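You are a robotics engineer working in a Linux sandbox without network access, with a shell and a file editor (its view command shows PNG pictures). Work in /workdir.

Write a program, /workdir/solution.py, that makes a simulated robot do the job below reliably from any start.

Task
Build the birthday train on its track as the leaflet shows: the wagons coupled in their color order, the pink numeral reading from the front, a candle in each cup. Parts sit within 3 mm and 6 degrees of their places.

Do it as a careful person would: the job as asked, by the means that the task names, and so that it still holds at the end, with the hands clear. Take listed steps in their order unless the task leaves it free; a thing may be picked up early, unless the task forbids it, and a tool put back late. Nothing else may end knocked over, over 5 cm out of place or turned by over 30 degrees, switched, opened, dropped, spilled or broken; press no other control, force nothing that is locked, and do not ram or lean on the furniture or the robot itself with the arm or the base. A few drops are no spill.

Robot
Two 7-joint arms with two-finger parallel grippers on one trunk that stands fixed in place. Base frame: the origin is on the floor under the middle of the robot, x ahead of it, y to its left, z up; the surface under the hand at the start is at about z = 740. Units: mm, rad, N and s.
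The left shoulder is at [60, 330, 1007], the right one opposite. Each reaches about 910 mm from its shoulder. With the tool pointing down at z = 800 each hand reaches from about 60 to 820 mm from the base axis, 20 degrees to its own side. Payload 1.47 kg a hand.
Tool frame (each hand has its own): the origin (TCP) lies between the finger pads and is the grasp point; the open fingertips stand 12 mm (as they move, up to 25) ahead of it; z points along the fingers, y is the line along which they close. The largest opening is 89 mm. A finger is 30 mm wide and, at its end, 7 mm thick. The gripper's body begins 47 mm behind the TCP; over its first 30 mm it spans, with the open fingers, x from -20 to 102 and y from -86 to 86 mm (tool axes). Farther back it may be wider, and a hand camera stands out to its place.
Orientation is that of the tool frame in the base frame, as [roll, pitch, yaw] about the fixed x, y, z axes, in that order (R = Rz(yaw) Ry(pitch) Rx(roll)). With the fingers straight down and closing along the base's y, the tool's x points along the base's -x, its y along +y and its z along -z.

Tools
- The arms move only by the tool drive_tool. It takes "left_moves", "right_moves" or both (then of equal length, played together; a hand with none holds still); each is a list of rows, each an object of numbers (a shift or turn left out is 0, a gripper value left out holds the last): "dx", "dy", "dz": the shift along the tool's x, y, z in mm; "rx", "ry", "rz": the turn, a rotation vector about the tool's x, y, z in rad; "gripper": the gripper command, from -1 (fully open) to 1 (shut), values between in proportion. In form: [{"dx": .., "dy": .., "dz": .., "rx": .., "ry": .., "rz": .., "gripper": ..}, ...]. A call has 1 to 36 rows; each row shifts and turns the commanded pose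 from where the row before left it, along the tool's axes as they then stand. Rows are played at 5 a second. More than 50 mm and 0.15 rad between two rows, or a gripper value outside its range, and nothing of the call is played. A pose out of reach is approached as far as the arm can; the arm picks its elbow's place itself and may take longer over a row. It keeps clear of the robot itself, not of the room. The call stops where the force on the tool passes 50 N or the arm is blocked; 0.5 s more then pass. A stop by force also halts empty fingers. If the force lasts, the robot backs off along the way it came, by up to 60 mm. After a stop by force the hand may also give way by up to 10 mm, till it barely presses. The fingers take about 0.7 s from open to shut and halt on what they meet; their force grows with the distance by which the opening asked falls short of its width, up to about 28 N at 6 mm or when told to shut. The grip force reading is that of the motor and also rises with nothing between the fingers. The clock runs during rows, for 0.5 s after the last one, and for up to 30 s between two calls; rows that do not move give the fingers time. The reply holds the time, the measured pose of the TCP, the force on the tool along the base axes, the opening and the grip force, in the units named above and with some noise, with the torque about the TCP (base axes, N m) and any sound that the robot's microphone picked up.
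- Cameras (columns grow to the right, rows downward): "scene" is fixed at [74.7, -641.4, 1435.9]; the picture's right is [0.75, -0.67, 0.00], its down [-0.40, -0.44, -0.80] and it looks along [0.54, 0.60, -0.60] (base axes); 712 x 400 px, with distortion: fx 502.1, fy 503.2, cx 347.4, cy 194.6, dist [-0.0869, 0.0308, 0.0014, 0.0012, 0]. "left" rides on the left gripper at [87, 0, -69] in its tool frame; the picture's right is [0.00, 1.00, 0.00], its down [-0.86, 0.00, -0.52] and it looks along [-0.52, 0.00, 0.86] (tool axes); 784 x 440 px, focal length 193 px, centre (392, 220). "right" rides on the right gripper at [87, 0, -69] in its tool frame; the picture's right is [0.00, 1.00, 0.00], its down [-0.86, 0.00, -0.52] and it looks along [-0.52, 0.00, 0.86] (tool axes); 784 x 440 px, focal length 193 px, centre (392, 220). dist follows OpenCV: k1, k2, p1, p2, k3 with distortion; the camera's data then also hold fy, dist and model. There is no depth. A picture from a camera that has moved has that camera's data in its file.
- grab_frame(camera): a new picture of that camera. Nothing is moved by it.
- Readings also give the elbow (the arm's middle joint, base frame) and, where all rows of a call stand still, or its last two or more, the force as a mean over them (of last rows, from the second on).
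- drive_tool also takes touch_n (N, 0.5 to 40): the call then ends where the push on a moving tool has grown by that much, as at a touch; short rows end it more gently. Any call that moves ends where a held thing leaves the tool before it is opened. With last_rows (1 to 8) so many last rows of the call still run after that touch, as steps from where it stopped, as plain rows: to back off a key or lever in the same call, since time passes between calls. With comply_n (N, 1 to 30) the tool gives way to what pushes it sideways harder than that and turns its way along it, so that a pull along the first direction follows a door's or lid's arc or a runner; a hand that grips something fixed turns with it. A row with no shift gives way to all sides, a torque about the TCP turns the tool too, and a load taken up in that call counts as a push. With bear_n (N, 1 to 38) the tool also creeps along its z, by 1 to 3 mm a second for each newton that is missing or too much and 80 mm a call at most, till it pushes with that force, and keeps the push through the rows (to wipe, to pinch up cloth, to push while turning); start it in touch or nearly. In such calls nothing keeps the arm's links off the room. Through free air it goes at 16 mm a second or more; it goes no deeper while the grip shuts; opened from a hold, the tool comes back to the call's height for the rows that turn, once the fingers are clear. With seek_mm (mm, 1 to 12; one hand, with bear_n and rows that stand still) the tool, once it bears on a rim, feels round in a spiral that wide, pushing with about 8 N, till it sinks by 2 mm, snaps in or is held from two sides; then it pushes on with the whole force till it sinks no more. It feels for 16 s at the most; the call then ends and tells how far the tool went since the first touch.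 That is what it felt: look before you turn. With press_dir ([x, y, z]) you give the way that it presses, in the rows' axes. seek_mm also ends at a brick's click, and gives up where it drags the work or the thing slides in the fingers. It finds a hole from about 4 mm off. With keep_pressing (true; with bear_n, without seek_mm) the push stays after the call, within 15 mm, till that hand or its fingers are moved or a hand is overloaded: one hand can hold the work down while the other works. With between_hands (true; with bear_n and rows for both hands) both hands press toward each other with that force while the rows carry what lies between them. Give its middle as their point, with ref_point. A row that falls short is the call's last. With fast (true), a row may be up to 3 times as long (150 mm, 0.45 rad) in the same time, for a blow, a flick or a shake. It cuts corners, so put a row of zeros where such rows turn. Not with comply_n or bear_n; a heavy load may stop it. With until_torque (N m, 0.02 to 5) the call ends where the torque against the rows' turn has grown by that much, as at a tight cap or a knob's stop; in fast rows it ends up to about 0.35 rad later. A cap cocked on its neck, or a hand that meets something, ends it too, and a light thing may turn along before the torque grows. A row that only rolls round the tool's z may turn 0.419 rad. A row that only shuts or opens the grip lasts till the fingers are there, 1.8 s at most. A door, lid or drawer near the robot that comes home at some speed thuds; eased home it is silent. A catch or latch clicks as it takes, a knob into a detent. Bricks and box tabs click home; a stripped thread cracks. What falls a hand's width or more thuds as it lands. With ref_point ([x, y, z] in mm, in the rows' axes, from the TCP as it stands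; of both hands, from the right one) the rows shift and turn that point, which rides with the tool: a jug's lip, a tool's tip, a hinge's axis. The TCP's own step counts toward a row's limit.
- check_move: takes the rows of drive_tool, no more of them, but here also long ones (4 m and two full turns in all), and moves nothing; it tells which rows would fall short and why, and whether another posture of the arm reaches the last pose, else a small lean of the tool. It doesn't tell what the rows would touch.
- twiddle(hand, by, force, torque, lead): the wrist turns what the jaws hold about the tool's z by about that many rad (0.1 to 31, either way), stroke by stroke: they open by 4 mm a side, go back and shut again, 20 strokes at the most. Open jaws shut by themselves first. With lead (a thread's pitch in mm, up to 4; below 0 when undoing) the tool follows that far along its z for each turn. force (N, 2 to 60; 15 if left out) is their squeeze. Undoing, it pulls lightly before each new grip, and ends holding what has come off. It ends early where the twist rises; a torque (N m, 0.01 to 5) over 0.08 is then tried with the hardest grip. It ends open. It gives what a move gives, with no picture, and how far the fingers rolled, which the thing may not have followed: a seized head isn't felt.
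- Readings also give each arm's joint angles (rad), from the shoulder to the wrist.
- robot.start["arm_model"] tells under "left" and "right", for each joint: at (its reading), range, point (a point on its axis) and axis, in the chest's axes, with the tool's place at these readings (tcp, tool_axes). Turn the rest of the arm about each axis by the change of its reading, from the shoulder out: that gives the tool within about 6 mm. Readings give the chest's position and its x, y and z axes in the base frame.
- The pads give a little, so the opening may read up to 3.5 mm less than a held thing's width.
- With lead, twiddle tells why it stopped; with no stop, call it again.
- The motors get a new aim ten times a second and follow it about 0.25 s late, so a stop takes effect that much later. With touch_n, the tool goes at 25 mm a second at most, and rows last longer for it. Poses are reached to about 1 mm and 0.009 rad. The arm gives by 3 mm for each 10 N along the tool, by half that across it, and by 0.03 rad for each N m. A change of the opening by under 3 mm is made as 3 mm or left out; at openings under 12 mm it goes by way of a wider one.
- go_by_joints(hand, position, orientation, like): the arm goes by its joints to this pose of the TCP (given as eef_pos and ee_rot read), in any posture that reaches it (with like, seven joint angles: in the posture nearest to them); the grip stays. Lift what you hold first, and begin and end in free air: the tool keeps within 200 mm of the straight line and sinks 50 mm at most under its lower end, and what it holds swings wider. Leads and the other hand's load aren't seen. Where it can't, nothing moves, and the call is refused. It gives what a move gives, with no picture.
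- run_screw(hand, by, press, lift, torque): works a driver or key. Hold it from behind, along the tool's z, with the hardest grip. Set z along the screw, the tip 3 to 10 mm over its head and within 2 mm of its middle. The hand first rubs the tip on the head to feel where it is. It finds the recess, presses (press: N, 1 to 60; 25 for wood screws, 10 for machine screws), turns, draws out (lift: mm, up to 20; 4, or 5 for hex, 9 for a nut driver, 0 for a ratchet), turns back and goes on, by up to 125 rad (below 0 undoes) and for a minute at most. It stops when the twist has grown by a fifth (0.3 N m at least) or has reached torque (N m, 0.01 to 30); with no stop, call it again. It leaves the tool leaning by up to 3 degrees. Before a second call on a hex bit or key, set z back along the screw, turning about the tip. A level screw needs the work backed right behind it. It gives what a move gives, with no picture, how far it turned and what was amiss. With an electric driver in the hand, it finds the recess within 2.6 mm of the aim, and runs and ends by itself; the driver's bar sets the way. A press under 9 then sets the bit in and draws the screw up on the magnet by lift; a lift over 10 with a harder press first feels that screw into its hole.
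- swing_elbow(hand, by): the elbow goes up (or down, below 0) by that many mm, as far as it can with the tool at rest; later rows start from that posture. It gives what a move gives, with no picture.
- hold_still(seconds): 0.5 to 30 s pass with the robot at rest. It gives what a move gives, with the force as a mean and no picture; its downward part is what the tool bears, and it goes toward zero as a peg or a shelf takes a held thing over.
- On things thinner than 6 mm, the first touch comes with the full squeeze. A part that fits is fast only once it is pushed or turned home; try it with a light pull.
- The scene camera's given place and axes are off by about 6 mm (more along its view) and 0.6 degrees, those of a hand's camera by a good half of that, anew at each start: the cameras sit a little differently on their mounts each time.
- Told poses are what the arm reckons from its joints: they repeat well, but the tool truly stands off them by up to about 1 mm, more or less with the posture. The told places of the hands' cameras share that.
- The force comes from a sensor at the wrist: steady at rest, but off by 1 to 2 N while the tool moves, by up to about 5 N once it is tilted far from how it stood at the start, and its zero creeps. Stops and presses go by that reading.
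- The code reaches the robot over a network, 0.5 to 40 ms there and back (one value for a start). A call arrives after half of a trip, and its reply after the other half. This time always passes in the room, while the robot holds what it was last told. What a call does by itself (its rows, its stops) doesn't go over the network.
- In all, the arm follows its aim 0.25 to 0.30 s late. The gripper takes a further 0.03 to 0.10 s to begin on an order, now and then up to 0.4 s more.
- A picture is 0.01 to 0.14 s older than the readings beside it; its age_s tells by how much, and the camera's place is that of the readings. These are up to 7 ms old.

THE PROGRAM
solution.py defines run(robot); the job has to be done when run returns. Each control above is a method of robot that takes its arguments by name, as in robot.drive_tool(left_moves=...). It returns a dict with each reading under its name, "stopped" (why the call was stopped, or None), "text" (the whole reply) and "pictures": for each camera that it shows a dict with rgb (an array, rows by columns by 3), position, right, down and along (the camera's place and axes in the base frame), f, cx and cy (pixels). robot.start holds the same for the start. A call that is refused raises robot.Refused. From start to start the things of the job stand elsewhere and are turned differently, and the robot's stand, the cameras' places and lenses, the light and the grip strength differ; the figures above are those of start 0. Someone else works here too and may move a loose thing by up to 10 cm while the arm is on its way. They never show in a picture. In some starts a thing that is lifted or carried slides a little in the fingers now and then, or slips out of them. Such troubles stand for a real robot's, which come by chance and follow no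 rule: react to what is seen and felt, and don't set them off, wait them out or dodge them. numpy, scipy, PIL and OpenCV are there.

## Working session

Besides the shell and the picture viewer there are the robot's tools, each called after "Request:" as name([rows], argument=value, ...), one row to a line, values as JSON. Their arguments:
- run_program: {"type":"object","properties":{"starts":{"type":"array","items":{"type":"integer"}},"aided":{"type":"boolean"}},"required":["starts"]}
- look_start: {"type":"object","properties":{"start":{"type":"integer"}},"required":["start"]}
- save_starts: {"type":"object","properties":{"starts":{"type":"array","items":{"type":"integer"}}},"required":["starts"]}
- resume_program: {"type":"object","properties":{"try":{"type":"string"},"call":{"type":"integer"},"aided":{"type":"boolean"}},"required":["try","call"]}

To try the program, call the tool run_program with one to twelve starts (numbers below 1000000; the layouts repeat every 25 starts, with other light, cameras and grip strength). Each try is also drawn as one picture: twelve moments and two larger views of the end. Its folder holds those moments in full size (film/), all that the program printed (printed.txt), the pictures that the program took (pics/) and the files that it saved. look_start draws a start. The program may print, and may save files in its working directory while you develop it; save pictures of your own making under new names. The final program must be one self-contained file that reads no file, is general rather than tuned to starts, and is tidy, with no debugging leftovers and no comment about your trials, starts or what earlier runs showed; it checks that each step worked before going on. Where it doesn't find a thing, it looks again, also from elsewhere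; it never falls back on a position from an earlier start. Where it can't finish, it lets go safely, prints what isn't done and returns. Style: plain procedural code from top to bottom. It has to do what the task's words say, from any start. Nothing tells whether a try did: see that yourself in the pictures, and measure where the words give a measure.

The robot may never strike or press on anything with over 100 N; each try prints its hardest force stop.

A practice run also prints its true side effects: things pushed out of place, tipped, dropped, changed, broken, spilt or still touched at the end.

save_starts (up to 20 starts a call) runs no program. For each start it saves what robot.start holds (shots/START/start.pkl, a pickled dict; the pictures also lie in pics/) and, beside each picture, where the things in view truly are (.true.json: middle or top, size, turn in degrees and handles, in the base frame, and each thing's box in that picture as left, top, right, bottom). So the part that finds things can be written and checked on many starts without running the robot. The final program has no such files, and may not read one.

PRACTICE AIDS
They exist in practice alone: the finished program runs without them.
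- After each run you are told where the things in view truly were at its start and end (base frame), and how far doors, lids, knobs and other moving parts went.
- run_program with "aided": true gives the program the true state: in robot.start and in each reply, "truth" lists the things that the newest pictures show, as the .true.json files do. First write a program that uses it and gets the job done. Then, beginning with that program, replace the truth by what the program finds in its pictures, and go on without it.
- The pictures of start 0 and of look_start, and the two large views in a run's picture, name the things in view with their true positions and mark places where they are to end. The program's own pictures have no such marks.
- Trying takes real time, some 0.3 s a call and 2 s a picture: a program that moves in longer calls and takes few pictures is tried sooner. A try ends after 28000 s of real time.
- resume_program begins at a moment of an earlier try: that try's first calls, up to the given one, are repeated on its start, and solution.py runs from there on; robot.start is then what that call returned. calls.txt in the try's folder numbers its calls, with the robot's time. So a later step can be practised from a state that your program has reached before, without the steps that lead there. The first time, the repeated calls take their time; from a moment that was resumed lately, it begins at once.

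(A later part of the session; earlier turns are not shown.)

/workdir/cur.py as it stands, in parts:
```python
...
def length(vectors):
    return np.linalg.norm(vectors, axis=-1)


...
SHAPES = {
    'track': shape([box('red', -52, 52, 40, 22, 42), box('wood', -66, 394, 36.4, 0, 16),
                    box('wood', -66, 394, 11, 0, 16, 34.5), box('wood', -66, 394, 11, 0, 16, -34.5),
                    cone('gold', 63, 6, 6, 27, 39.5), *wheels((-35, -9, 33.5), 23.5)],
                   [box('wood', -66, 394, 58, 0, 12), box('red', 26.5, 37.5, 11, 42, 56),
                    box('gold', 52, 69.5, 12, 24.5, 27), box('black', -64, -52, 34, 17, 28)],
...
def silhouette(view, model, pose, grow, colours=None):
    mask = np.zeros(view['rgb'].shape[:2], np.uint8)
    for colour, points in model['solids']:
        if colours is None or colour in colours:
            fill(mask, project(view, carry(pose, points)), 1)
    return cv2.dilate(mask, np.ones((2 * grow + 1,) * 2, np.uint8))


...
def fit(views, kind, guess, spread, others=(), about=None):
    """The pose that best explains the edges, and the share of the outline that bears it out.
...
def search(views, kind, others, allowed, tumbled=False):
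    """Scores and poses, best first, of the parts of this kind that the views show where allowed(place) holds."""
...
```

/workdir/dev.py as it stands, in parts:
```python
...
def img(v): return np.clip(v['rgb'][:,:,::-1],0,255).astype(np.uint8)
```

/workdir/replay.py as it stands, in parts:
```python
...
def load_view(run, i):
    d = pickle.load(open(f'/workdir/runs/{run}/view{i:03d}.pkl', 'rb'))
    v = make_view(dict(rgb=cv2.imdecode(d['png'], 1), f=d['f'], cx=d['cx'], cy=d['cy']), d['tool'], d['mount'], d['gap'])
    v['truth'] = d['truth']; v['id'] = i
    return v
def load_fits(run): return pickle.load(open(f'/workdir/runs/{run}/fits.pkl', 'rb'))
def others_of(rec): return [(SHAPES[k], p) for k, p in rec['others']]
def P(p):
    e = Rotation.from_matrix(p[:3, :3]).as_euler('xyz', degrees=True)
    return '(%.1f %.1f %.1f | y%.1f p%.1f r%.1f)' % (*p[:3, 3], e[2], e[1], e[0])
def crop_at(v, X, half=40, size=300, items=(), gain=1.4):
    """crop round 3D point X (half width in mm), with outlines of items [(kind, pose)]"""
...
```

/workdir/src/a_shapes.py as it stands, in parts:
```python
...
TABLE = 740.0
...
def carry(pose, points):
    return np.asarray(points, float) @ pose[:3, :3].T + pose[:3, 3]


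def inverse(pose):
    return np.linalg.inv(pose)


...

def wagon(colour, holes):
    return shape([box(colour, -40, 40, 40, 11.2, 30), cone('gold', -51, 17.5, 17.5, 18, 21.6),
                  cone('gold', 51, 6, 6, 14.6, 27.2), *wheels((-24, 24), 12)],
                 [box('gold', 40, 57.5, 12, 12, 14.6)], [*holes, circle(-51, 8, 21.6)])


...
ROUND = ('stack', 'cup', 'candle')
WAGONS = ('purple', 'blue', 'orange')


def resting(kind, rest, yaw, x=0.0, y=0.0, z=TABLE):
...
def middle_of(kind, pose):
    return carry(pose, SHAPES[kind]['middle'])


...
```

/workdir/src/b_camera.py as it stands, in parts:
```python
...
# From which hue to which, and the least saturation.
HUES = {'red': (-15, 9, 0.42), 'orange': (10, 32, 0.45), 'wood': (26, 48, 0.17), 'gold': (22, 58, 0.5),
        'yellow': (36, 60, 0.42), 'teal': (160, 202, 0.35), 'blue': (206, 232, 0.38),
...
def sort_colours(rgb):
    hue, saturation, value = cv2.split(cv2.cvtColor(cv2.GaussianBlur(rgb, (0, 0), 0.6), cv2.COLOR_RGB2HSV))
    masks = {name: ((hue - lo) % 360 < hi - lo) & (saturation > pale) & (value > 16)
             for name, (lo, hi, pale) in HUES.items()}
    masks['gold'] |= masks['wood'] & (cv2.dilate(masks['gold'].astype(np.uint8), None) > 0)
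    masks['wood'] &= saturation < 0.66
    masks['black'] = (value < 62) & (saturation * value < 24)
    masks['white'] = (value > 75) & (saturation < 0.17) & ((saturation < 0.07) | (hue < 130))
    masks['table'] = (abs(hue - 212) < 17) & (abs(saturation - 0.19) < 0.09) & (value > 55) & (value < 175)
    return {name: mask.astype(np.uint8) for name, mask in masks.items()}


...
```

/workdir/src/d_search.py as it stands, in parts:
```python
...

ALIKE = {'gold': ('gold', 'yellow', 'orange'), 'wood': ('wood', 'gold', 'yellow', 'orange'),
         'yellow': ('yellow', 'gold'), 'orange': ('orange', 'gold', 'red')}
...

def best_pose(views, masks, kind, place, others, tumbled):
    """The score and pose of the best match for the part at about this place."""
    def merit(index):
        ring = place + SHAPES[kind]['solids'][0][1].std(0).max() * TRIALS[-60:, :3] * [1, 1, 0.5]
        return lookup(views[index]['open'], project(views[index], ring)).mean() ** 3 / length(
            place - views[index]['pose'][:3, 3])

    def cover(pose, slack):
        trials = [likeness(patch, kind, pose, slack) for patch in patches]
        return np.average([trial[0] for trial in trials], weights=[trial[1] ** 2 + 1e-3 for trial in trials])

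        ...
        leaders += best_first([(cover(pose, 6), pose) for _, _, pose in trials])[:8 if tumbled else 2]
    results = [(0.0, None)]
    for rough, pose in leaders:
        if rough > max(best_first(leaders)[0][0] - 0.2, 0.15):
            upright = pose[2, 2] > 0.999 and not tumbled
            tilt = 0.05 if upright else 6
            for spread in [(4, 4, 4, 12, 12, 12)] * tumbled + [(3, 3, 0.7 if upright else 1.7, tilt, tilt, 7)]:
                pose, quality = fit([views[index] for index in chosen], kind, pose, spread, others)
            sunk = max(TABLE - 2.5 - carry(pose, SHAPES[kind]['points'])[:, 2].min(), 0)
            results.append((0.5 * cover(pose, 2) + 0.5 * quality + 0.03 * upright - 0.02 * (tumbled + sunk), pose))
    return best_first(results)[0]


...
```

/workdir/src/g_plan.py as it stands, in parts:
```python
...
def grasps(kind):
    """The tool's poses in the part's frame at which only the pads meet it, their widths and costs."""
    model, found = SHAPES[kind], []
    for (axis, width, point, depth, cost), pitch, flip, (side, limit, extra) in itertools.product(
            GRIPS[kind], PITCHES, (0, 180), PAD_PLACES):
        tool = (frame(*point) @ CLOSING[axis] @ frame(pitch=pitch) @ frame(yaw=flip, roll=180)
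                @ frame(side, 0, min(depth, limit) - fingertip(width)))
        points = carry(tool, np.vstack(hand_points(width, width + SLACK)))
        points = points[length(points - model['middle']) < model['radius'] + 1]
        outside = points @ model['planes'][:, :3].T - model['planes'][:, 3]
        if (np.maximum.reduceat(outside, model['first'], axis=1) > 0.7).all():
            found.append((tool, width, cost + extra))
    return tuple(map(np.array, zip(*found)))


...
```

```bash
cd /workdir && for s in 1 3 10 12 13 14 17 19 23 24; do python3 stats.py 017 q 2>/dev/null | head -0; done; python3 stats.py 017 q | head -40; sed -n 60,100p runs/017_start24/trace.txt | cut -c1-170
```

```text
1: boil boilL1 cabL1 stacL1 purpL1 blueL1 oranL1 numeR/103 cp1R1 cp2R1 cp3R1 cp4R3 cn1R/101 cn2R/101 cn3R1 cn4R/101
3: boilL3 cabL1 stacL2 purpL1 blueL1 oranL/201 numeL2 cp1R1 cp2R1 cp3R2 cp4R1 cn1R/101[its place is not as ex] oran oranR1 cp3 cp3 cp3 cp3[no grasp gets it there] cp3 cp3[no grasp gets it there] cp3 cp3 cp3[no grasp gets it there] cp3 cp3[no grasp gets it there] cp3 cp3[no grasp gets it there] cp3 cp3[no grasp gets it there] cp3 cp3[no grasp gets it there] cp3 cp3[no grasp gets it there]
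10: boilL3 cabL3 stacL11 purpL1 blueL[it slipped out of the ] blue blueL[it slipped out of the ] blue blueL1 oranL1 numeL1 cp1R1 cp2R1 cp3R1 cp4R2 cn1R/101 cn2R/101 cn3R1 cn4R1
12: boilL18 cabL1 stacL1 purpL1 blueL/101 oranL/101 numeR/1013 cp1R1 cp2R1 cp3R1 cp4R2 cn1R/101 cn2R/101 cn3R1 cn4R1
13: boilL1 cabL1 stacL1 purpL1 blueL/101 oranR/201 numeR1 cp1R/101 cp2R2 cp3R10 cp4R1 cn1R1 cn2R1 cn3R1 cn4R1
14: boilL1 cabL1 stacL2 purpL1 blueL1 oranL1 numeL/104 cp1L1 cp2R1 cp3L1 cp4R1 cn1R1 cn2R1 cn3R1 cn4R1
17: boilL2 cabL1 stacL1 purpL1 blueL1 oranL1 numeR2 cp1R1 cp2R1 cp3R1 cp4R1 cn1R/101 cn2R1 cn3R1 cn4R1
19: boil boilL1 cabL1 stacL1 purpL1 blueL1 oranL/101 numeR4 cp1R[it is no longer there] cp1 cp1R[it slipped out of the ] cp1 cp1R1 cp2R1 cp3R1 cp4R1 cn1R/101 cn2R/101 cn3R/101 cn4R/101
23: boil boilL/104 cabL1 stacL1 purpL9 blueL1 oranL/101 numeR5 cp1R1 cp2R1 cp3R1 cp4R1 cn1R1 cn2R1 cn3R1 cn4R1
24: boil boilL[it is no longer there] boil boilL3 cabL3 stacL1 purpL1 blueL1 oranR/351 numeR/201 cp1R1 cp2R[it slipped out of the ] cp2 cp2R*/50 cp2R1 cp3R1 cp4R1 cn1R/101 cn2R/101 cn3R/101 cn4R1
{'boiler': (np.float64(3.7), 18), 'cab': (np.float64(1.4), 3), 'stack': (np.float64(2.2), 11), 'purple': (np.float64(1.8), 9), 'blue': (np.float64(1.0), 1), 'orange': (np.float64(1.0), 1), 'numeral': (np.float64(3.6), 13), 'cup': (np.float64(1.4), 10), 'candle': (np.float64(1.0), 1)}
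blue 386 [0.65 0.72 0.79 0.86 0.91]
cab 102 [0.57 0.59 0.77 0.88 0.96]
boiler 164 [0.   0.51 0.6  0.74 0.81]
track 802 [0.56 0.63 0.69 0.8  0.9 ]
stack 98 [0.61 0.77 0.86 0.94 0.97]
purple 223 [0.69 0.76 0.8  0.86 0.93]
orange 303 [0.63 0.71 0.78 0.88 0.95]
numeral 110 [0.67 0.73 0.82 0.93 0.97]
cup 595 [0.12 0.54 0.65 0.81 0.92]
rack 133 [0.63 0.65 0.72 0.93 0.99]
candle 353 [0.55 0.68 0.82 0.98 1.  ]
   39.8         0.46 (735.8 220.7 749.6 | y101.8 p74.1 r2.5) TRUE err(202.4 -81.5 -1.1) yaw -14.0
   39.8         0.45 (771.0 200.3 748.6 | y-164.5 p81.5 r4.6) TRUE err(224.8 -119.6 -4.1) yaw -14.0
   39.8         0.42 (707.1 372.5 749.0 | y100.8 p79.7 r3.4) TRUE err(174.1 70.8 -3.2) yaw -14.0
   39.8     search9 cup v[0, 1, 2, 3, 4, 5, 6, 7] [3.1s]
   39.8         0.87 (683.7 -208.8 740.9 | y-0.2 p-0.0 r0.0) TRUE err(-0.3 1.2 0.9) yaw -103.0
   39.8         0.82 (553.9 -223.5 739.8 | y-0.9 p-0.0 r0.0) TRUE err(-1.1 0.5 -0.2) yaw -114.0
   39.8         0.77 (678.5 -95.6 740.7 | y-1.2 p-0.0 r-0.0) TRUE err(-0.5 0.4 0.7) yaw 39.0
   39.8         0.74 (561.9 -371.6 740.2 | y0.7 p0.0 r-0.0) TRUE err(-2.1 1.4 0.2) yaw -112.0
   39.8         0.60 (580.6 141.5 748.2 | y179.6 p84.6 r0.4) TRUE err(-108.3 237.6 -0.9) yaw 39.0
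   39.8         0.56 (914.4 -7.9 750.0 | y-73.0 p79.5 r-1.2) TRUE err(238.5 78.8 1.8) yaw 39.0
   39.8 work_on ========== boiler
   39.8 find_again 
   39.8 look_around 
   61.5    #23 left 1 rows -1.0 -> [380.  130.4 999.2] gap 88.8 F [ 0.4  0.2 -0.1] 
   67.1    #24 left 25 rows  -> [582.4 475.2 899.7] gap 88.8 F [ 0.3 -0.2  0.3] 
   67.1    #25 grab_frame {'camera': 'left'}
   67.1   make_view v8 (582.4 475.2 899.7 | y125.4 p-12.4 r-180.0) [0.0s]
   72.3    #26 left 23 rows  -> [582.8 475.2 899.9] gap 88.8 F [0.1 0.4 0.1] 
   72.3    #27 grab_frame {'camera': 'left'}
   72.3   make_view v9 (582.8 475.2 899.9 | y15.4 p-12.2 r179.9) [0.0s]
   77.6    #28 left 23 rows  -> [583.2 475.1 900. ] gap 88.8 F [ 0.1  0.1 -0.1] 
   77.6    #29 grab_frame {'camera': 'left'}
   77.6   make_view v10 (583.2 475.1 900.0 | y-94.1 p-12.2 r-180.0) [0.0s]
   77.6     fit10 blue v[8, 9, 10] q0.74 (721.3 395.6 740.3 | y-79.0 p0.0 r-0.0) moved(-0.8 -0.1 -0.1) 0.2deg TRUE err(0.1 0.7 0.2) yaw -79.0
   77.6     fit11 cab v[8, 9, 10] q0.87 (447.1 334.6 739.4 | y38.5 p-0.0 r-0.0) moved(-1.2 0.2 -0.3) 0.4deg TRUE err(0.1 0.6 -0.6) yaw -141.0
   77.6     fit12 stack v[8, 9, 10] q1.00 (531.4 317.6 739.5 | y0.3 p-0.0 r-0.0) moved(-0.5 -0.2 -0.1) 0.1deg TRUE err(0.4 0.6 0.1) yaw -14.0
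   77.6     search13 boiler v[8, 9, 10] [1.4s]
   77.6         0.70 (582.6 477.8 738.8 | y83.7 p0.0 r0.0) TRUE err(0.3 1.3 -1.7) yaw 84.0
   77.6     search14 boiler v[8, 9, 10] [17.3s]
   77.6         0.63 (581.8 477.5 737.1 | y84.0 p0.6 r1.0) TRUE err(0.1 1.3 -3.4) yaw 84.0
   77.6         0.29 (582.4 459.2 793.4 | y-51.4 p-73.0 r-56.5) TRUE err(8.5 10.4 28.3) yaw 84.0
   77.6     fit15 blue v[8, 9, 10] q0.75 (721.3 395.6 740.3 | y-79.0 p0.0 r-0.0) moved(0.0 -0.0 -0.0) 0.0deg TRUE err(0.1 0.7 0.2) yaw -79.0
   77.6 work_on ========== boiler
   77.6   plan_transfer boiler left final=True w32 take(582.6 477.8 780.1 | y83.7 p0.0 r-180.0) give(592.0 224.8 815.1 | y-91.7 p0.0 r180.0) [0.1s]
   77.6    #30 check: every row is in reach
   77.6 pick_up 
  103.9    #31 left 32 rows  -> [582.1 478.3 824.8] gap 88.8 F [ 0.  -0.2 -0.1] 
  105.1    #32 left 1 rows -0.3063063063063063 -> [582.2 478.3 824.8] gap 58.0 F [ 0.1 -0.3 -0.2] 
  105.1    #33 grab_frame {'camera': 'left'}
  105.1   make_view v11 (582.2 478.3 824.8 | y83.8 p0.0 r-180.0) [0.0s]
  105.1     fit16 boiler v[11] q0.00 (582.7 477.7 738.8 | y83.7 p0.0 r0.0) moved(0.1 -0.0 0.0) 0.1deg TRUE err(-85.6 -49.7 -1.7) yaw 79.0
```

```bash
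cd /workdir && cat tapstat.py; python3 tapstat.py 017 boiler; python3 tapstat.py 017 numeral; python3 tapstat.py 017 smoke
```

```text
import sys, glob, re, numpy as np
from dev import *
from replay import load_fits
want = sys.argv[2]
for r in sorted(sum((glob.glob(f'/workdir/runs/{n}_start*') for n in sys.argv[1].split(',')), [])):
    txt = open(r + '/trace.txt').read(); F = load_fits(r.split('/')[-1])
    for blk in txt.split('work_on ========== ')[1:]:
        if not blk.startswith(want) or ' seat' not in blk or 'let_go' not in blk: continue
        s = blk.split(' seat')[1].split('let_go')[0]; out = []
        for l in s.split('\n'):
            m = re.search(r'make_view v\d+ \((\S+) (\S+) (\S+) \| y(\S+) ', l)
            if m: tool = np.array([float(x) for x in m.groups()[:3]]); heading = float(m[4]); fits = []
            m = re.search(r'fit(\d+) ', l)
            if m: fits.append(F[int(m[1])])
            m = re.search(r"\{'touch_n': 3\} -> \[(.*?)\]", l)
            if m:
                p = np.array([float(x) for x in m[1].split()]); kind = fits[-1]['kind']
                sup = [f for f in fits if f['kind'] != kind][-1]['result'][0]
                held = [f for f in fits if f['kind'] == kind]
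                h = held[-1]['result'][0] if len(held) < 2 or held[-1]['result'][1] > held[0]['result'][1] + 0.08 else held[0]['result'][0]
                q = carry(inverse(sup), h[:3, 3] + p - tool)
                out.append('(%.1f %.1f %.0f)' % tuple(q))
        rel = (heading - np.degrees(np.arctan2(sup[1, 0], sup[0, 0])) + 180) % 360 - 180
        print(r.split('/')[-1][4:], 'cam%4.0f' % rel, ' '.join(out[:9]), '...', out[-1] if len(out) > 9 else '')
start1 cam 180 (-19.5 0.3 34) ... 
start10 cam 180 (-20.1 0.3 42) (-19.4 -0.1 41) (-19.9 -0.0 34) ... 
start12 cam 180 (-19.7 -0.2 42) (-20.1 -0.1 42) (-20.0 0.1 42) (-19.0 0.6 42) (-19.4 0.4 42) (-19.7 -0.6 42) (-20.0 0.2 42) (-21.3 0.3 42) (-18.4 0.6 42) ... (-19.9 -0.6 34)
start13 cam 180 (-19.3 0.5 34) ... 
start14 cam  -0 (-19.3 0.7 34) ... 
start17 cam  -0 (-19.2 -0.6 41) (-19.2 0.2 34) ... 
start19 cam  -0 (-19.4 0.1 34) ... 
start23 cam   1 (-19.3 1.1 41) (-19.3 0.6 41) (-18.3 0.5 41) (-20.1 0.3 33) ... 
start24 cam  -0 (-19.6 -0.0 41) (-19.4 0.2 41) (-18.2 0.1 34) ... 
start3 cam   0 (-20.0 0.7 42) (-20.3 -0.1 42) (-19.0 0.5 34) ... 
start1 cam   0 (-1.7 0.2 25) (-1.8 0.2 25) (-1.3 0.5 25) ... 
start10 cam  -0 (-0.5 1.0 24) ... 
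start12 cam 180 (-0.3 0.4 30) (-0.6 0.4 30) (-0.4 0.5 30) (0.5 0.1 30) (-0.3 0.7 30) (-0.3 -0.1 30) (-0.0 -0.4 30) (-1.3 0.4 30) (1.2 0.3 30) ... (0.9 0.6 22)
start13 cam 180 (0.2 0.4 23) ... 
start14 cam   0 (-0.2 0.5 30) (0.1 -0.3 30) (0.9 -0.2 30) (-0.6 0.4 22) ... 
start17 cam   0 (-0.4 1.1 30) (0.1 0.5 22) ... 
start19 cam   0 (-0.3 0.6 31) (-0.5 0.4 31) (0.2 -0.4 31) (-0.6 -0.0 23) ... 
start23 cam-180 (0.2 0.2 30) (0.0 0.8 30) (0.0 1.0 30) (0.4 0.5 30) (0.7 1.5 23) ... 
start24 cam  90 (-0.4 -0.1 22) ... 
start3 cam  -0 (0.9 0.1 30) (0.0 0.3 22) ... 
start1 cam  -0 (-16.8 0.7 51) ... 
start10 cam  -0 (-16.5 0.3 51) (-16.5 0.3 51) (-15.0 0.4 51) (-16.2 0.3 51) (-16.4 -0.1 51) (-16.4 0.5 51) (-16.7 0.2 51) (-15.3 0.0 51) (-17.7 0.2 50) ... (-17.0 0.5 49)
start12 cam   0 (-16.3 0.4 51) ... 
start13 cam  -0 (-15.8 0.2 42) ... 
start14 cam   0 (-15.5 0.5 52) (-15.7 0.4 43) ... 
start17 cam  -0 (-16.3 0.0 43) ... 
start19 cam  -0 (-16.1 0.3 43) ... 
start23 cam   1 (-15.9 0.1 42) ... 
start24 cam  -1 (-16.2 0.3 43) ... 
start3 cam  -0 (-15.7 -0.0 52) (-15.7 0.2 43) ... 
```

```bash
cd /workdir && grep "fit[0-9]* track\|=====" runs/017_start3/trace.txt | head -64 | cut -c1-150 | tail -42; cat > /tmp/e.py <<'E'
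import re,glob,numpy as np
for r in sorted(glob.glob('/workdir/runs/017_start*')):
    e=[]
    for l in open(r+'/trace.txt'):
        m=re.search(r'fit\d+ track .*TRUE err\((\S+) (\S+) (\S+)\)',l)
        if m: e.append([float(x) for x in m.groups()])
    e=np.array(e); e[:,2]+=28
    print(r[-8:],e.min(0),e.max(0))
E
python3 /tmp/e.py
```

```text
  216.0     fit85 track v[36] q0.93 (534.9 166.0 739.1 | y-90.0 p0.0 r0.0) moved(0.1 0.0 -0.1) 0.0deg TRUE err(-0.0 1.0 -29.0) yaw -90.0
  222.9     fit89 track v[37] q1.00 (534.8 165.6 739.1 | y-90.0 p0.0 r0.0) moved(-0.1 -0.5 0.0) 0.0deg TRUE err(-0.1 0.6 -29.0) yaw -90.0
  222.9 work_on ========== numeral
  240.5     fit94 track v[40] q0.95 (534.7 165.6 739.1 | y-90.0 p0.0 r0.0) moved(-0.1 -0.0 -0.0) 0.0deg TRUE err(-0.2 0.6 -29.0) yaw -90.0
  241.6     fit98 track v[41] q0.90 (534.8 165.6 739.2 | y-89.9 p0.0 r0.0) moved(0.1 -0.0 0.1) 0.0deg TRUE err(0.0 0.6 -28.9) yaw -90.0
  251.3     fit102 track v[42] q0.80 (534.6 166.8 739.4 | y-89.9 p0.0 r0.0) moved(-0.1 1.2 0.2) 0.0deg TRUE err(-0.1 1.8 -28.7) yaw -90.0
  251.3 work_on ========== cup 1
  272.5     fit108 track v[45] q0.71 (537.3 168.1 739.5 | y-90.3 p0.0 r0.0) moved(2.6 1.4 0.1) 0.4deg TRUE err(1.3 3.1 -28.7) yaw -90.0
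  273.7     fit112 track v[46] q0.68 (536.9 169.2 739.6 | y-90.3 p0.1 r0.0) moved(-0.4 1.1 0.1) 0.0deg TRUE err(1.1 4.2 -28.6) yaw -90.0
  280.0     fit116 track v[47] q0.71 (537.0 168.8 739.6 | y-90.3 p0.1 r0.0) moved(0.1 -0.4 0.0) 0.0deg TRUE err(1.2 3.8 -28.6) yaw -90.0
  280.0 work_on ========== cup 2
  305.4     fit122 track v[50] q0.79 (537.4 170.1 739.5 | y-90.3 p0.1 r0.0) moved(0.4 1.3 -0.1) 0.0deg TRUE err(1.5 5.1 -28.7) yaw -90.0
  306.6     fit126 track v[51] q0.88 (537.2 169.3 739.1 | y-90.3 p0.1 r0.0) moved(-0.1 -0.8 -0.4) 0.0deg TRUE err(1.4 4.3 -29.1) yaw -90.0
  312.6     fit130 track v[52] q0.73 (537.2 170.3 739.5 | y-90.3 p0.1 r0.0) moved(-0.0 1.0 0.3) 0.0deg TRUE err(1.4 5.3 -28.8) yaw -90.0
  312.6 work_on ========== cup 3
  329.6     fit136 track v[55] q0.83 (537.0 170.2 739.3 | y-90.2 p0.1 r0.0) moved(-0.2 -0.1 -0.1) 0.1deg TRUE err(1.4 5.2 -29.0) yaw -90.0
  330.7     fit140 track v[56] q0.88 (537.5 170.5 739.2 | y-90.3 p0.1 r0.0) moved(0.5 0.3 -0.1) 0.1deg TRUE err(1.7 5.5 -29.1) yaw -90.0
  343.7     fit144 track v[57] q0.75 (537.3 170.9 739.4 | y-90.3 p0.1 r0.0) moved(-0.2 0.4 0.2) 0.0deg TRUE err(1.5 5.9 -28.9) yaw -90.0
  343.7 work_on ========== cup 4
  357.2     fit150 track v[60] q0.76 (537.5 168.4 739.3 | y-90.3 p0.1 r0.0) moved(0.2 -2.5 -0.1) 0.0deg TRUE err(1.7 3.4 -29.0) yaw -90.0
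  358.4     fit154 track v[61] q0.95 (537.6 164.9 739.3 | y-90.3 p0.1 r0.0) moved(0.1 -3.5 -0.0) 0.0deg TRUE err(1.7 -0.1 -29.0) yaw -90.0
  364.4     fit158 track v[62] q0.90 (537.7 164.7 739.3 | y-90.3 p0.1 r0.0) moved(0.1 -0.2 0.0) 0.0deg TRUE err(1.8 -0.3 -29.0) yaw -90.0
  364.4 work_on ========== candle 1
  380.0     fit167 track v[65] q0.85 (536.9 163.0 739.5 | y-90.3 p0.1 r0.0) moved(-0.8 -1.7 0.2) 0.0deg TRUE err(1.0 -2.0 -28.8) yaw -90.0
  415.1     fit172 track v[67, 68, 69] q0.81 (535.0 163.8 739.8 | y-90.0 p0.1 r-0.0) moved(-1.9 0.8 0.3) 0.4deg TRUE err(0.1 -1.2 -28.5) yaw -90.0
  415.1     fit173 track v[67, 68, 69] q0.81 (535.0 163.8 739.8 | y-90.0 p0.1 r-0.0) moved(-0.0 0.0 -0.0) 0.0deg TRUE err(0.1 -1.2 -28.5) yaw -90.0
  415.1     fit175 track v[67, 68, 69] q0.81 (535.0 163.8 739.7 | y-90.0 p0.1 r-0.0) moved(-0.0 0.0 -0.0) 0.0deg TRUE err(0.1 -1.2 -28.5) yaw -90.0
  415.1     fit177 track v[67, 68, 69] q0.82 (535.0 163.8 739.7 | y-90.0 p0.1 r-0.0) moved(-0.0 0.0 -0.0) 0.0deg TRUE err(0.1 -1.2 -28.5) yaw -90.0
  415.1     fit180 track v[67, 68, 69] q0.81 (535.0 163.8 739.7 | y-90.0 p0.1 r-0.0) moved(-0.0 0.0 -0.0) 0.0deg TRUE err(0.1 -1.2 -28.5) yaw -90.0
  415.1     fit182 track v[67, 68, 69] q0.81 (535.0 163.8 739.6 | y-90.0 p0.1 r-0.0) moved(-0.0 -0.0 -0.0) 0.0deg TRUE err(0.1 -1.2 -28.5) yaw -90.0
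  442.6     fit185 track v[70, 71, 72] q0.78 (536.9 162.4 741.2 | y-90.2 p0.0 r-0.0) moved(2.0 -1.4 1.5) 0.3deg TRUE err(1.3 -2.6 -26.9) yaw -90.0
  442.6     fit186 track v[70, 71, 72] q0.81 (537.0 162.0 741.8 | y-90.3 p0.0 r-0.0) moved(0.1 -0.4 0.6) 0.0deg TRUE err(1.3 -3.0 -26.3) yaw -90.0
  442.6     fit188 track v[70, 71, 72] q0.81 (537.0 161.8 741.9 | y-90.3 p0.0 r-0.0) moved(-0.0 -0.1 0.1) 0.0deg TRUE err(1.3 -3.2 -26.3) yaw -90.0
  442.6     fit190 track v[70, 71, 72] q0.82 (537.0 161.8 741.9 | y-90.3 p0.0 r-0.0) moved(-0.0 -0.0 0.0) 0.0deg TRUE err(1.3 -3.2 -26.2) yaw -90.0
  442.6     fit193 track v[70, 71, 72] q0.82 (537.0 161.8 741.9 | y-90.3 p0.1 r-0.0) moved(-0.0 -0.0 0.0) 0.0deg TRUE err(1.3 -3.2 -26.2) yaw -90.0
  442.6 work_on ========== orange wagon
  457.2     fit196 track v[73, 74, 75] q0.84 (536.9 162.2 741.4 | y-90.2 p0.1 r-0.0) moved(-0.1 0.4 -0.6) 0.0deg TRUE err(1.2 -2.8 -26.8) yaw -90.0
  457.2     fit197 track v[73, 74, 75] q0.82 (536.9 162.3 741.2 | y-90.2 p0.1 r-0.0) moved(-0.0 0.1 -0.2) 0.0deg TRUE err(1.2 -2.7 -26.9) yaw -90.0
  457.2     fit199 track v[73, 74, 75] q0.83 (536.9 162.5 741.1 | y-90.2 p0.1 r-0.0) moved(-0.0 0.2 -0.2) 0.0deg TRUE err(1.2 -2.5 -27.1) yaw -90.0
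  457.2     fit201 track v[73, 74, 75] q0.83 (536.9 162.8 740.9 | y-90.2 p0.1 r-0.0) moved(-0.0 0.3 -0.2) 0.0deg TRUE err(1.3 -2.2 -27.3) yaw -90.0
  457.2     fit204 track v[73, 74, 75] q0.84 (536.8 162.9 740.9 | y-90.2 p0.1 r-0.0) moved(-0.0 0.1 -0.0) 0.0deg TRUE err(1.2 -2.1 -27.3) yaw -90.0
  457.2     fit208 track v[73, 74, 75] q0.83 (536.9 162.8 740.8 | y-90.2 p0.1 r-0.0) moved(0.0 -0.0 -0.0) 0.0deg TRUE err(1.2 -2.2 -27.3) yaw -90.0
7_start1 [ 0.2 -2.2 -1.6] [ 0.9  2.  -0.3]
_start10 [-2.2 -2.5 -2.4] [0.2 0.6 0.6]
_start12 [-0.6 -2.8 -1.9] [0.7 2.8 0.5]
_start13 [-0.6 -1.6 -1.2] [1.2 3.3 1.2]
_start14 [-1.  -2.4 -3.1] [0.3 3.  0.4]
_start17 [-0.7 -1.2 -1.6] [1.6 2.9 0.8]
_start19 [-0.9 -2.6 -1.5] [0.8 5.5 1.9]
_start23 [-0.8 -3.2 -1.8] [ 0.7  4.1 -0.3]
_start24 [-1.3 -2.3 -0.9] [1.4 2.9 0.1]
7_start3 [-0.3 -3.8 -1.1] [1.8 5.9 2.2]
```

```bash
cd /workdir && cat > /tmp/v.py <<'E'
import sys; sys.path.insert(0,'/workdir')
from replay import *
rows=[]
for run,i,X in (('017_start3',109,(535,-130,770)),('017_start3',110,(535,-130,770)),('017_start24',58,(570,-170,760)),('017_start19',52,(560,-120,760))):
    v=load_view(run,i); a=crop_at(v,X,110,330)
    hsv=cv2.cvtColor(cv2.GaussianBlur(v['rgb'],(0,0),0.6),cv2.COLOR_RGB2HSV)
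    def c(img): return crop_at(dict(v,rgb=img.astype(np.float32)),X,110,330,gain=1)
    m=np.dstack([v['colours']['orange'],v['colours']['gold'],v['colours']['wood']])*255
    hue=cv2.applyColorMap(np.clip((hsv[...,0]-10)*255/50,0,255).astype(np.uint8),cv2.COLORMAP_JET)[...,::-1]
    sat=cv2.applyColorMap(np.clip(hsv[...,1]*255,0,255).astype(np.uint8),cv2.COLORMAP_JET)[...,::-1]
    rows.append(np.hstack([a,c(m),c(hue),c(sat)]))
cv2.imwrite('/workdir/view/m.png',np.vstack(rows))
E
OMP_NUM_THREADS=1 python3 /tmp/v.py
```

```text
(no output)
```

View /workdir/view/m.png

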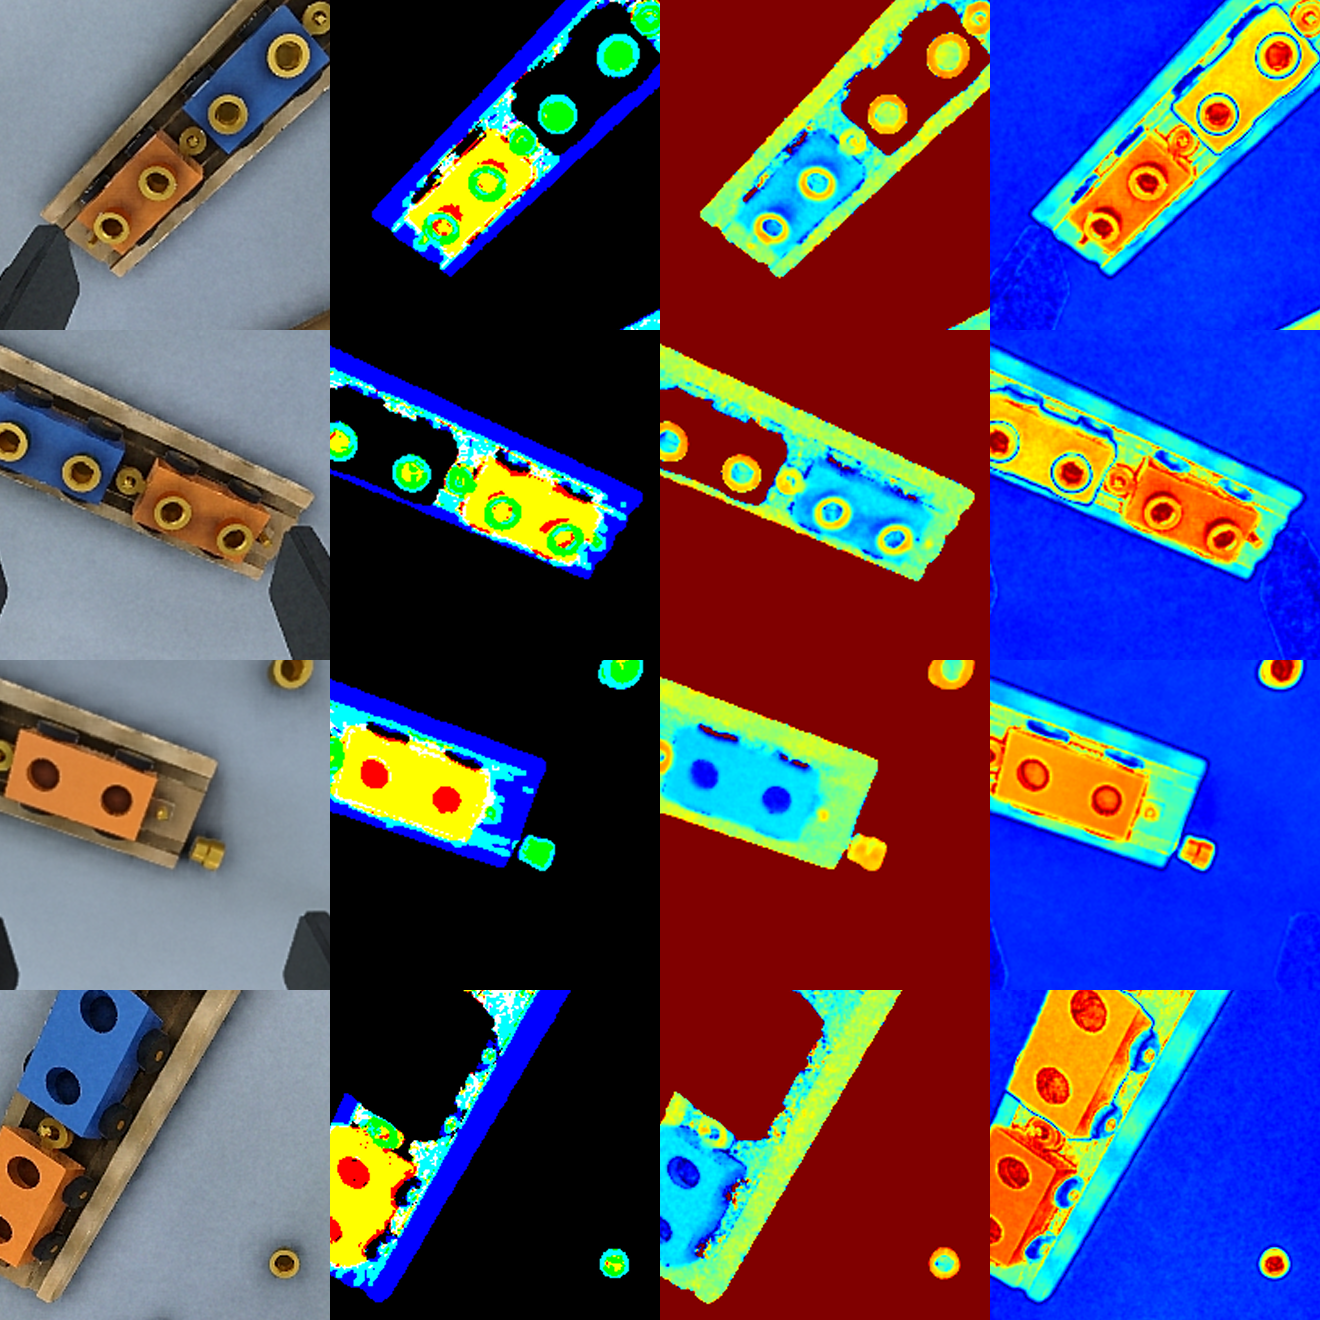

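```bash
cd /workdir && cat > /tmp/v.py <<'E'
import sys; sys.path.insert(0,'/workdir')
from replay import *
np.set_printoptions(precision=2,suppress=True,linewidth=200)
def hs(v): return cv2.cvtColor(cv2.GaussianBlur(v['rgb'],(0,0),0.6),cv2.COLOR_RGB2HSV)
for run in sorted(glob.glob('/workdir/runs/017_start*')+glob.glob('/workdir/runs/015_start*')):
    run=run.split('/')[-1]; F=load_fits(run); acc={k:[] for k in ('far','cup','wood','orange','rack')}
    for f in F:
        if 'guess' not in f:
            if f['kind']=='cup' and len(f['views'])==8 and not acc['far']:
                for i in f['views']:
                    v=load_view(run,i); H=hs(v)
                    for s,p in f['result'][:4]:
                        if length(p[:3,3]-v['pose'][:3,3])<420:
                            acc['far'].append(H[(silhouette(v,SHAPES['cup'],p,0)&v['open'])>0])
            continue
        k=f['kind']
        if len(f['views'])!=1 or f['result'][1]<0.7 or k not in('cup','track','orange','rack'): continue
        name={'track':'wood'}.get(k,k)
        if len(acc[name])>=12 or (k=='track' and np.random.rand()<0.6): continue
        v=load_view(run,f['views'][0]); H=hs(v)
        m=silhouette(v,SHAPES[k],f['result'][0],0,{'cup':('gold',),'orange':('orange',)}.get(k,('wood',)))&v['open']
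        m=cv2.erode(m,None)
        if k=='track': m&=1-silhouette(v,SHAPES[k],f['result'][0],3,('red','gold','black'))
        if k!='cup':
            for mo,p in others_of(f):
                if mo is not SHAPES['track']: m&=1-silhouette(v,mo,p,3)
        acc[name].append(H[m>0])
    out=run[1:]+' '
    for k,a in acc.items():
        if not a: continue
        a=np.vstack(a); a=a[(a[:,0]<70)&(a[:,2]>16)]
        out+=' | %s h%s s%s core %.2f'%(k,np.percentile(a[:,0],[25,50,75,97]).round().astype(int),np.percentile(a[:,1],[50,90]),((a[:,0]>39)&(a[:,0]<60)&(a[:,1]>0.52)).mean()) if k in('far','cup') else ' | %s %.3f %.3f %.3f'%(k,*[((a[:,0]>h)&(a[:,0]<60)&(a[:,1]>s)).mean() for h,s in((37,0.5),(39,0.52),(41,0.52))])
    print(out,flush=True)
E
OMP_NUM_THREADS=1 python3 /tmp/v.py
```

```text
15_start0  | far h[41 44 46 54] s[0.61 0.97] core 0.45 | cup h[27 43 46 54] s[0.76 0.99] core 0.60 | wood 0.019 0.001 0.000 | orange 0.000 0.000 0.000 | rack 0.062 0.024 0.001
15_start1  | far h[43 45 47 54] s[0.58 0.94] core 0.49
15_start2  | far h[41 44 45 52] s[0.62 0.97] core 0.49 | cup h[29 42 44 48] s[0.75 0.99] core 0.58 | wood 0.041 0.002 0.000 | orange 0.000 0.000 0.000 | rack 0.001 0.000 0.000
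15_start3  | far h[39 45 47 56] s[0.55 0.94] core 0.31 | wood 0.017 0.001 0.000 | orange 0.000 0.000 0.000
15_start5  | far h[41 44 46 54] s[0.61 0.97] core 0.48 | cup h[39 44 47 54] s[0.73 0.98] core 0.70 | wood 0.003 0.000 0.000 | orange 0.000 0.000 0.000 | rack 0.004 0.001 0.000
15_start6  | far h[41 44 45 51] s[0.62 0.96] core 0.48 | cup h[29 43 47 54] s[0.75 0.99] core 0.55 | wood 0.017 0.000 0.000 | orange 0.000 0.000 0.000 | rack 0.001 0.000 0.000
15_start8  | far h[40 43 45 50] s[0.63 0.98] core 0.49 | cup h[29 41 44 48] s[0.78 0.98] core 0.57 | wood 0.012 0.001 0.000 | orange 0.000 0.000 0.000 | rack 0.004 0.000 0.000
15_start9  | far h[42 45 46 54] s[0.57 0.96] core 0.42 | cup h[26 43 47 50] s[0.79 0.99] core 0.54 | wood 0.015 0.001 0.000 | orange 0.000 0.000 0.000 | rack 0.001 0.000 0.000
17_start1  | far h[43 45 47 54] s[0.57 0.94] core 0.49 | cup h[33 43 45 49] s[0.74 0.98] core 0.62 | wood 0.008 0.000 0.000 | orange 0.000 0.000 0.000 | rack 0.004 0.001 0.000
17_start10  | far h[42 44 46 55] s[0.61 0.96] core 0.48 | cup h[31 44 46 53] s[0.71 0.97] core 0.59 | wood 0.052 0.008 0.001 | orange 0.000 0.000 0.000 | rack 0.004 0.001 0.000
17_start12  | far h[40 44 46 53] s[0.61 0.97] core 0.45 | cup h[30 42 45 48] s[0.74 0.99] core 0.57 | wood 0.033 0.005 0.000 | orange 0.000 0.000 0.000 | rack 0.001 0.000 0.000
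17_start13  | far h[42 44 46 51] s[0.59 0.94] core 0.50 | cup h[31 43 46 48] s[0.76 0.99] core 0.59 | wood 0.015 0.003 0.000 | orange 0.000 0.000 0.000 | rack 0.005 0.001 0.000
17_start14  | far h[42 44 46 51] s[0.6  0.97] core 0.48 | cup h[29 42 44 48] s[0.75 0.99] core 0.55 | wood 0.029 0.002 0.000 | orange 0.000 0.000 0.000 | rack 0.003 0.000 0.000
17_start17  | far h[41 44 45 51] s[0.61 0.97] core 0.49 | cup h[29 43 45 50] s[0.75 0.99] core 0.57 | wood 0.009 0.000 0.000 | orange 0.000 0.000 0.000 | rack 0.027 0.000 0.000
17_start19  | far h[38 44 46 56] s[0.62 0.94] core 0.39 | cup h[33 43 45 51] s[0.73 0.96] core 0.62 | wood 0.010 0.000 0.000 | orange 0.000 0.000 0.000 | rack 0.007 0.001 0.000
17_start23  | far h[41 44 46 53] s[0.59 0.97] core 0.45 | cup h[30 43 46 49] s[0.74 0.98] core 0.58 | wood 0.015 0.001 0.000 | orange 0.000 0.000 0.000 | rack 0.001 0.000 0.000
17_start24  | far h[41 44 45 51] s[0.62 0.97] core 0.47 | cup h[38 43 46 51] s[0.75 0.98] core 0.68 | wood 0.008 0.000 0.000 | orange 0.000 0.000 0.000 | rack 0.000 0.000 0.000
17_start3  | far h[39 44 46 54] s[0.56 0.93] core 0.33 | cup h[27 42 46 51] s[0.73 0.98] core 0.52 | wood 0.015 0.003 0.001 | orange 0.002 0.001 0.000 | rack 0.000 0.000 0.000
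```

```bash
cd /workdir && python3 - <<'E'
def sub(p,a,b,n=1):
    s=open(p).read(); assert s.count(a)>=1,(p,a); open(p,'w').write(s.replace(a,b))
sub('src/b_camera.py',"""    masks['gold'] |= masks['wood'] & (cv2.dilate(masks['gold'].astype(np.uint8), None) > 0)
""","""    shine = cv2.dilate((masks['gold'] & (hue > 39)).astype(np.uint8), None)
    cv2.drawContours(shine, cv2.findContours(shine, cv2.RETR_EXTERNAL, cv2.CHAIN_APPROX_SIMPLE)[-2], -1, 1, cv2.FILLED)
    masks['gold'] = (masks['gold'] | masks['wood'] | masks['orange']) & (shine > 0)
""")
sub('src/b_camera.py',"'gold': (22, 58, 0.5)","'gold': (22, 60, 0.52)")
sub('src/d_search.py',"'gold': ('gold', 'yellow', 'orange')","'gold': ('gold', 'yellow')")
sub('src/d_search.py',"""def best_pose(views""",'''def buried(kind, pose, others):
    """The share of the part that would lie in the table or inside other things."""
    points = carry(pose, np.vstack([(2 * corners + corners.mean(0)) / 3 for _, corners in SHAPES[kind]['solids']]))
    depths = [depth_in(model, carry(inverse(other), points)) for model, other in others]
    return (np.max([TABLE - points[:, 2], *depths], 0) > 0.5).mean()


def best_pose(views''')
sub('src/d_search.py',"""            sunk = max(TABLE - 2.5 - carry(pose, SHAPES[kind]['points'])[:, 2].min(), 0)
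            results.append((0.5 * cover(pose, 2) + 0.5 * quality + 0.03 * upright - 0.02 * (tumbled + sunk), pose))
""","""            score = 0.5 * cover(pose, 2) + 0.5 * quality + 0.03 * upright - 0.02 * tumbled
            results.append((score - 0.8 * buried(kind, pose, others) * (kind not in FIXTURES), pose))
""")
sub('src/a_shapes.py',"WAGONS = ('purple', 'blue', 'orange')\n","WAGONS = ('purple', 'blue', 'orange')\nFIXTURES = ('track', 'rack')\n")
sub('src/a_shapes.py',"def wagon(colour",'''def depth_in(model, points):
    """How deep these points lie inside the model; negative outside."""
    outside = points @ model['planes'][:, :3].T - model['planes'][:, 3]
    return -np.maximum.reduceat(outside, model['first'], axis=1).min(1)


def wagon(colour''')
sub('src/g_plan.py',"""        points = points[length(points - model['middle']) < model['radius'] + 1]
        outside = points @ model['planes'][:, :3].T - model['planes'][:, 3]
        if (np.maximum.reduceat(outside, model['first'], axis=1) > 0.7).all():
""","""        if (depth_in(model, points[length(points - model['middle']) < model['radius'] + 1]) < -0.7).all():
""")
E
cat > /tmp/v.py <<'E'
import sys; sys.path.insert(0,'/workdir')
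from replay import *
np.set_printoptions(precision=2,suppress=True,linewidth=200)
for run in sys.argv[1:]:
    F=load_fits(run); d=[]
    for n,f in enumerate(F):
        if f['kind']!='cup': continue
        V=[load_view(run,i) for i in f['views']]
        if 'guess' in f:
            if len(d)<40 and n<170:
                p,q=fit(V,'cup',f['guess'],f['spread'],others_of(f),f['about']); d.append((length((p-f['result'][0])[:3,3]),q-f['result'][1]))
        elif n<284 and (n==9 or F[n-1].get('kind')!='cup' or 'guess' in F[n-1]):
            for tumbled in (False,True)[:1+(len(V)==3)]:
                t=time.time(); r=search(V,'cup',others_of(f),lambda p:p[0]>150,tumbled)
                T=[np.array(t['centre']) for t in V[-1]['truth']+V[0]['truth'] if t['name']=='candle cup']
                print(run,n,tumbled,'%.0fs'%(time.time()-t),' '.join('%.2f(%.0f)'%(s,min(length(middle_of('cup',p)-c) for c in T)) for s,p in r[:7]),' old',' '.join('%.2f'%s for s,p in f['result'][:6]),flush=True)
    d=np.array(d); print('  fits: shift',np.percentile(d[:,0],[50,90,100]),'dq',np.percentile(d[:,1],[0,10,50,90]))
E
export OMP_NUM_THREADS=1; (python3 /tmp/v.py 017_start19 017_start24 017_start10 017_start12 > /tmp/a.txt 2>&1 &); sleep 3; python3 /tmp/v.py 017_start3 017_start13 017_start1; sleep 20; cat /tmp/a.txt
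```

```text
017_start3 9 False 2s 0.89(1) 0.84(0) 0.84(2) 0.84(0) 0.56(804) 0.51(820) 0.35(960)  old 0.89 0.85 0.85 0.83 0.69 0.54
017_start3 216 False 2s 0.52(746) 0.42(1085) 0.37(925) 0.27(925)  old 0.64 0.60 0.58 0.57 0.54 0.52
017_start3 282 False 0s   old 0.73 0.72 0.64 0.60 0.56 0.53
017_start3 282 True 2s 0.73(20) 0.70(10)  old 0.73 0.72 0.64 0.60 0.56 0.53
  fits: shift [0.   0.02 0.08] dq [-0.38 -0.26 -0.02  0.  ]
017_start13 9 False 1s 0.85(2) 0.80(1) 0.78(1) 0.73(2) 0.55(865) 0.44(1180) 0.31(1010)  old 0.86 0.80 0.79 0.77 0.57 0.56
  fits: shift [0.   0.06 0.18] dq [-0.36 -0.28 -0.05  0.  ]
017_start1 9 False 1s 0.90(0) 0.85(1) 0.83(0) 0.79(1) 0.48(886) 0.35(1191) 0.29(1035)  old 0.89 0.86 0.83 0.81 0.63 0.48
  fits: shift [0.   0.03 0.15] dq [-0.4  -0.22 -0.02  0.  ]
017_start19 9 False 2s 0.87(1) 0.84(1) 0.83(1) 0.83(1) 0.50(907) 0.36(1222) 0.30(1197)  old 0.89 0.87 0.86 0.86 0.54 0.51
017_start19 129 False 0s 0.87(1) 0.58(332)  old 0.85 0.68 0.63 0.60 0.59 0.55
017_start19 129 True 1s 0.83(3)  old 0.85 0.68 0.63 0.60 0.59 0.55
017_start19 149 False 0s 0.88(2) 0.42(311)  old 0.87 0.72 0.58 0.56 0.53 0.50
017_start19 149 True 1s 0.84(3)  old 0.87 0.72 0.58 0.56 0.53 0.50
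  fits: shift [0.   0.02 0.06] dq [-0.02 -0.02  0.    0.  ]
017_start24 9 False 1s 0.86(2) 0.82(1) 0.77(1) 0.74(3) 0.50(893) 0.48(1073)  old 0.87 0.82 0.77 0.74 0.60 0.56
017_start24 150 False 0s 0.87(3)  old 0.86 0.78 0.73 0.65 0.63 0.60
017_start24 150 True 2s 0.86(3)  old 0.86 0.78 0.73 0.65 0.63 0.60
  fits: shift [0.   0.03 0.52] dq [-0.22 -0.09  0.    0.  ]
017_start10 9 False 1s 0.86(1) 0.85(1) 0.81(0) 0.80(1) 0.60(900) 0.55(1072)  old 0.87 0.85 0.81 0.81 0.56 0.48
  fits: shift [0.   0.01 0.02] dq [-0.16 -0.1   0.    0.  ]
017_start12 9 False 1s 0.91(2) 0.87(1) 0.85(1) 0.83(1) 0.68(1022) 0.52(838)  old 0.91 0.87 0.84 0.83 0.65 0.64
  fits: shift [0.   0.01 0.06] dq [-0.37 -0.25 -0.01  0.  ]
```

```bash
cd /workdir && cat > /tmp/v.py <<'E'
import sys; sys.path.insert(0,'/workdir')
from replay import *
ims=[]
for run in sys.argv[1:]:
    F=load_fits(run); d=[]
    for n,f in enumerate(F):
        if f['kind']!='cup' or 'guess' not in f or n>230: continue
        V=[load_view(run,i) for i in f['views']]
        p,q=fit(V,'cup',f['guess'],f['spread'],others_of(f),f['about'])
        if q<0.55:
            print(run,n,f['views'],'%.2f -> %.2f'%(f['result'][1],q),'held' if f['about'] is not None else '',P(p))
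            v=V[0]; X=middle_of('cup',p)
            if len(ims)<12 and n%2==0 or f['about'] is None and len(ims)<16: ims.append(np.hstack([crop_at(v,X,25,160,[('cup',p)]),crop_at(dict(v,rgb=np.dstack([v['colours']['gold']]*3)*180.),X,25,160)]))
while len(ims)%4: ims.append(ims[0]*0)
cv2.imwrite('/workdir/view/m.png',np.vstack([np.hstack(ims[i:i+4]) for i in range(0,len(ims),4)]))
E
OMP_NUM_THREADS=1 python3 /tmp/v.py 017_start13 017_start1 017_start12
```

```text
017_start13 110 [45] 0.63 -> 0.55 held (535.9 -27.9 798.6 | y134.8 p0.3 r-0.1)
017_start13 111 [45] 0.64 -> 0.54 held (536.2 -28.2 798.4 | y134.8 p1.8 r-0.4)
017_start13 115 [46] 0.57 -> 0.55 held (535.4 -30.1 788.5 | y134.2 p1.4 r-0.2)
017_start13 124 [50] 0.64 -> 0.45 held (535.2 -73.1 797.4 | y-90.5 p0.2 r0.0)
017_start13 128 [51] 0.67 -> 0.53 held (535.3 -73.8 787.7 | y-90.5 p0.1 r0.3)
017_start13 138 [55] 0.75 -> 0.51 held (535.1 -129.6 798.2 | y-89.9 p0.2 r0.3)
017_start13 142 [56] 0.53 -> 0.34 held (534.6 -131.8 788.1 | y-89.9 p0.1 r0.2)
017_start13 143 [56] 0.69 -> 0.53 held (534.7 -133.2 789.5 | y-89.9 p-0.1 r0.1)
017_start13 146 [57] 0.63 -> 0.53 held (535.7 -132.1 788.3 | y-90.4 p0.2 r-0.4)
017_start13 147 [57] 0.58 -> 0.52 held (535.7 -132.1 788.6 | y-90.4 p1.2 r-0.5)
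017_start13 156 [61] 0.76 -> 0.41 held (534.9 -175.2 797.0 | y-89.2 p0.0 r-0.1)
017_start13 157 [61] 0.73 -> 0.39 held (535.0 -175.3 797.1 | y-89.2 p-0.1 r-0.1)
017_start13 160 [62] 0.85 -> 0.53 held (534.3 -174.8 788.1 | y-89.7 p-0.1 r-0.2)
017_start13 178 [67] 0.53 -> 0.53  (534.8 -27.7 774.7 | y133.2 p-1.1 r-0.5)
017_start1 157 [63] 0.95 -> 0.55 held (489.8 -199.1 796.4 | y-95.2 p-0.1 r-0.0)
017_start1 158 [63] 0.93 -> 0.53 held (489.8 -199.3 796.5 | y-95.2 p-0.4 r0.1)
017_start1 161 [64] 0.75 -> 0.55 held (489.2 -199.6 786.5 | y-95.2 p-0.1 r-0.0)
017_start12 152 [59] 0.75 -> 0.53 held (585.1 -78.4 796.9 | y-89.9 p-0.4 r-0.1)
017_start12 153 [59] 0.72 -> 0.53 held (585.2 -79.4 798.0 | y-89.9 p-0.5 r0.2)
017_start12 156 [60] 0.53 -> 0.47 held (585.2 -82.5 787.1 | y-89.9 p-0.3 r0.0)
017_start12 157 [60] 0.58 -> 0.51 held (585.3 -83.5 788.1 | y-89.9 p-0.5 r0.2)
```

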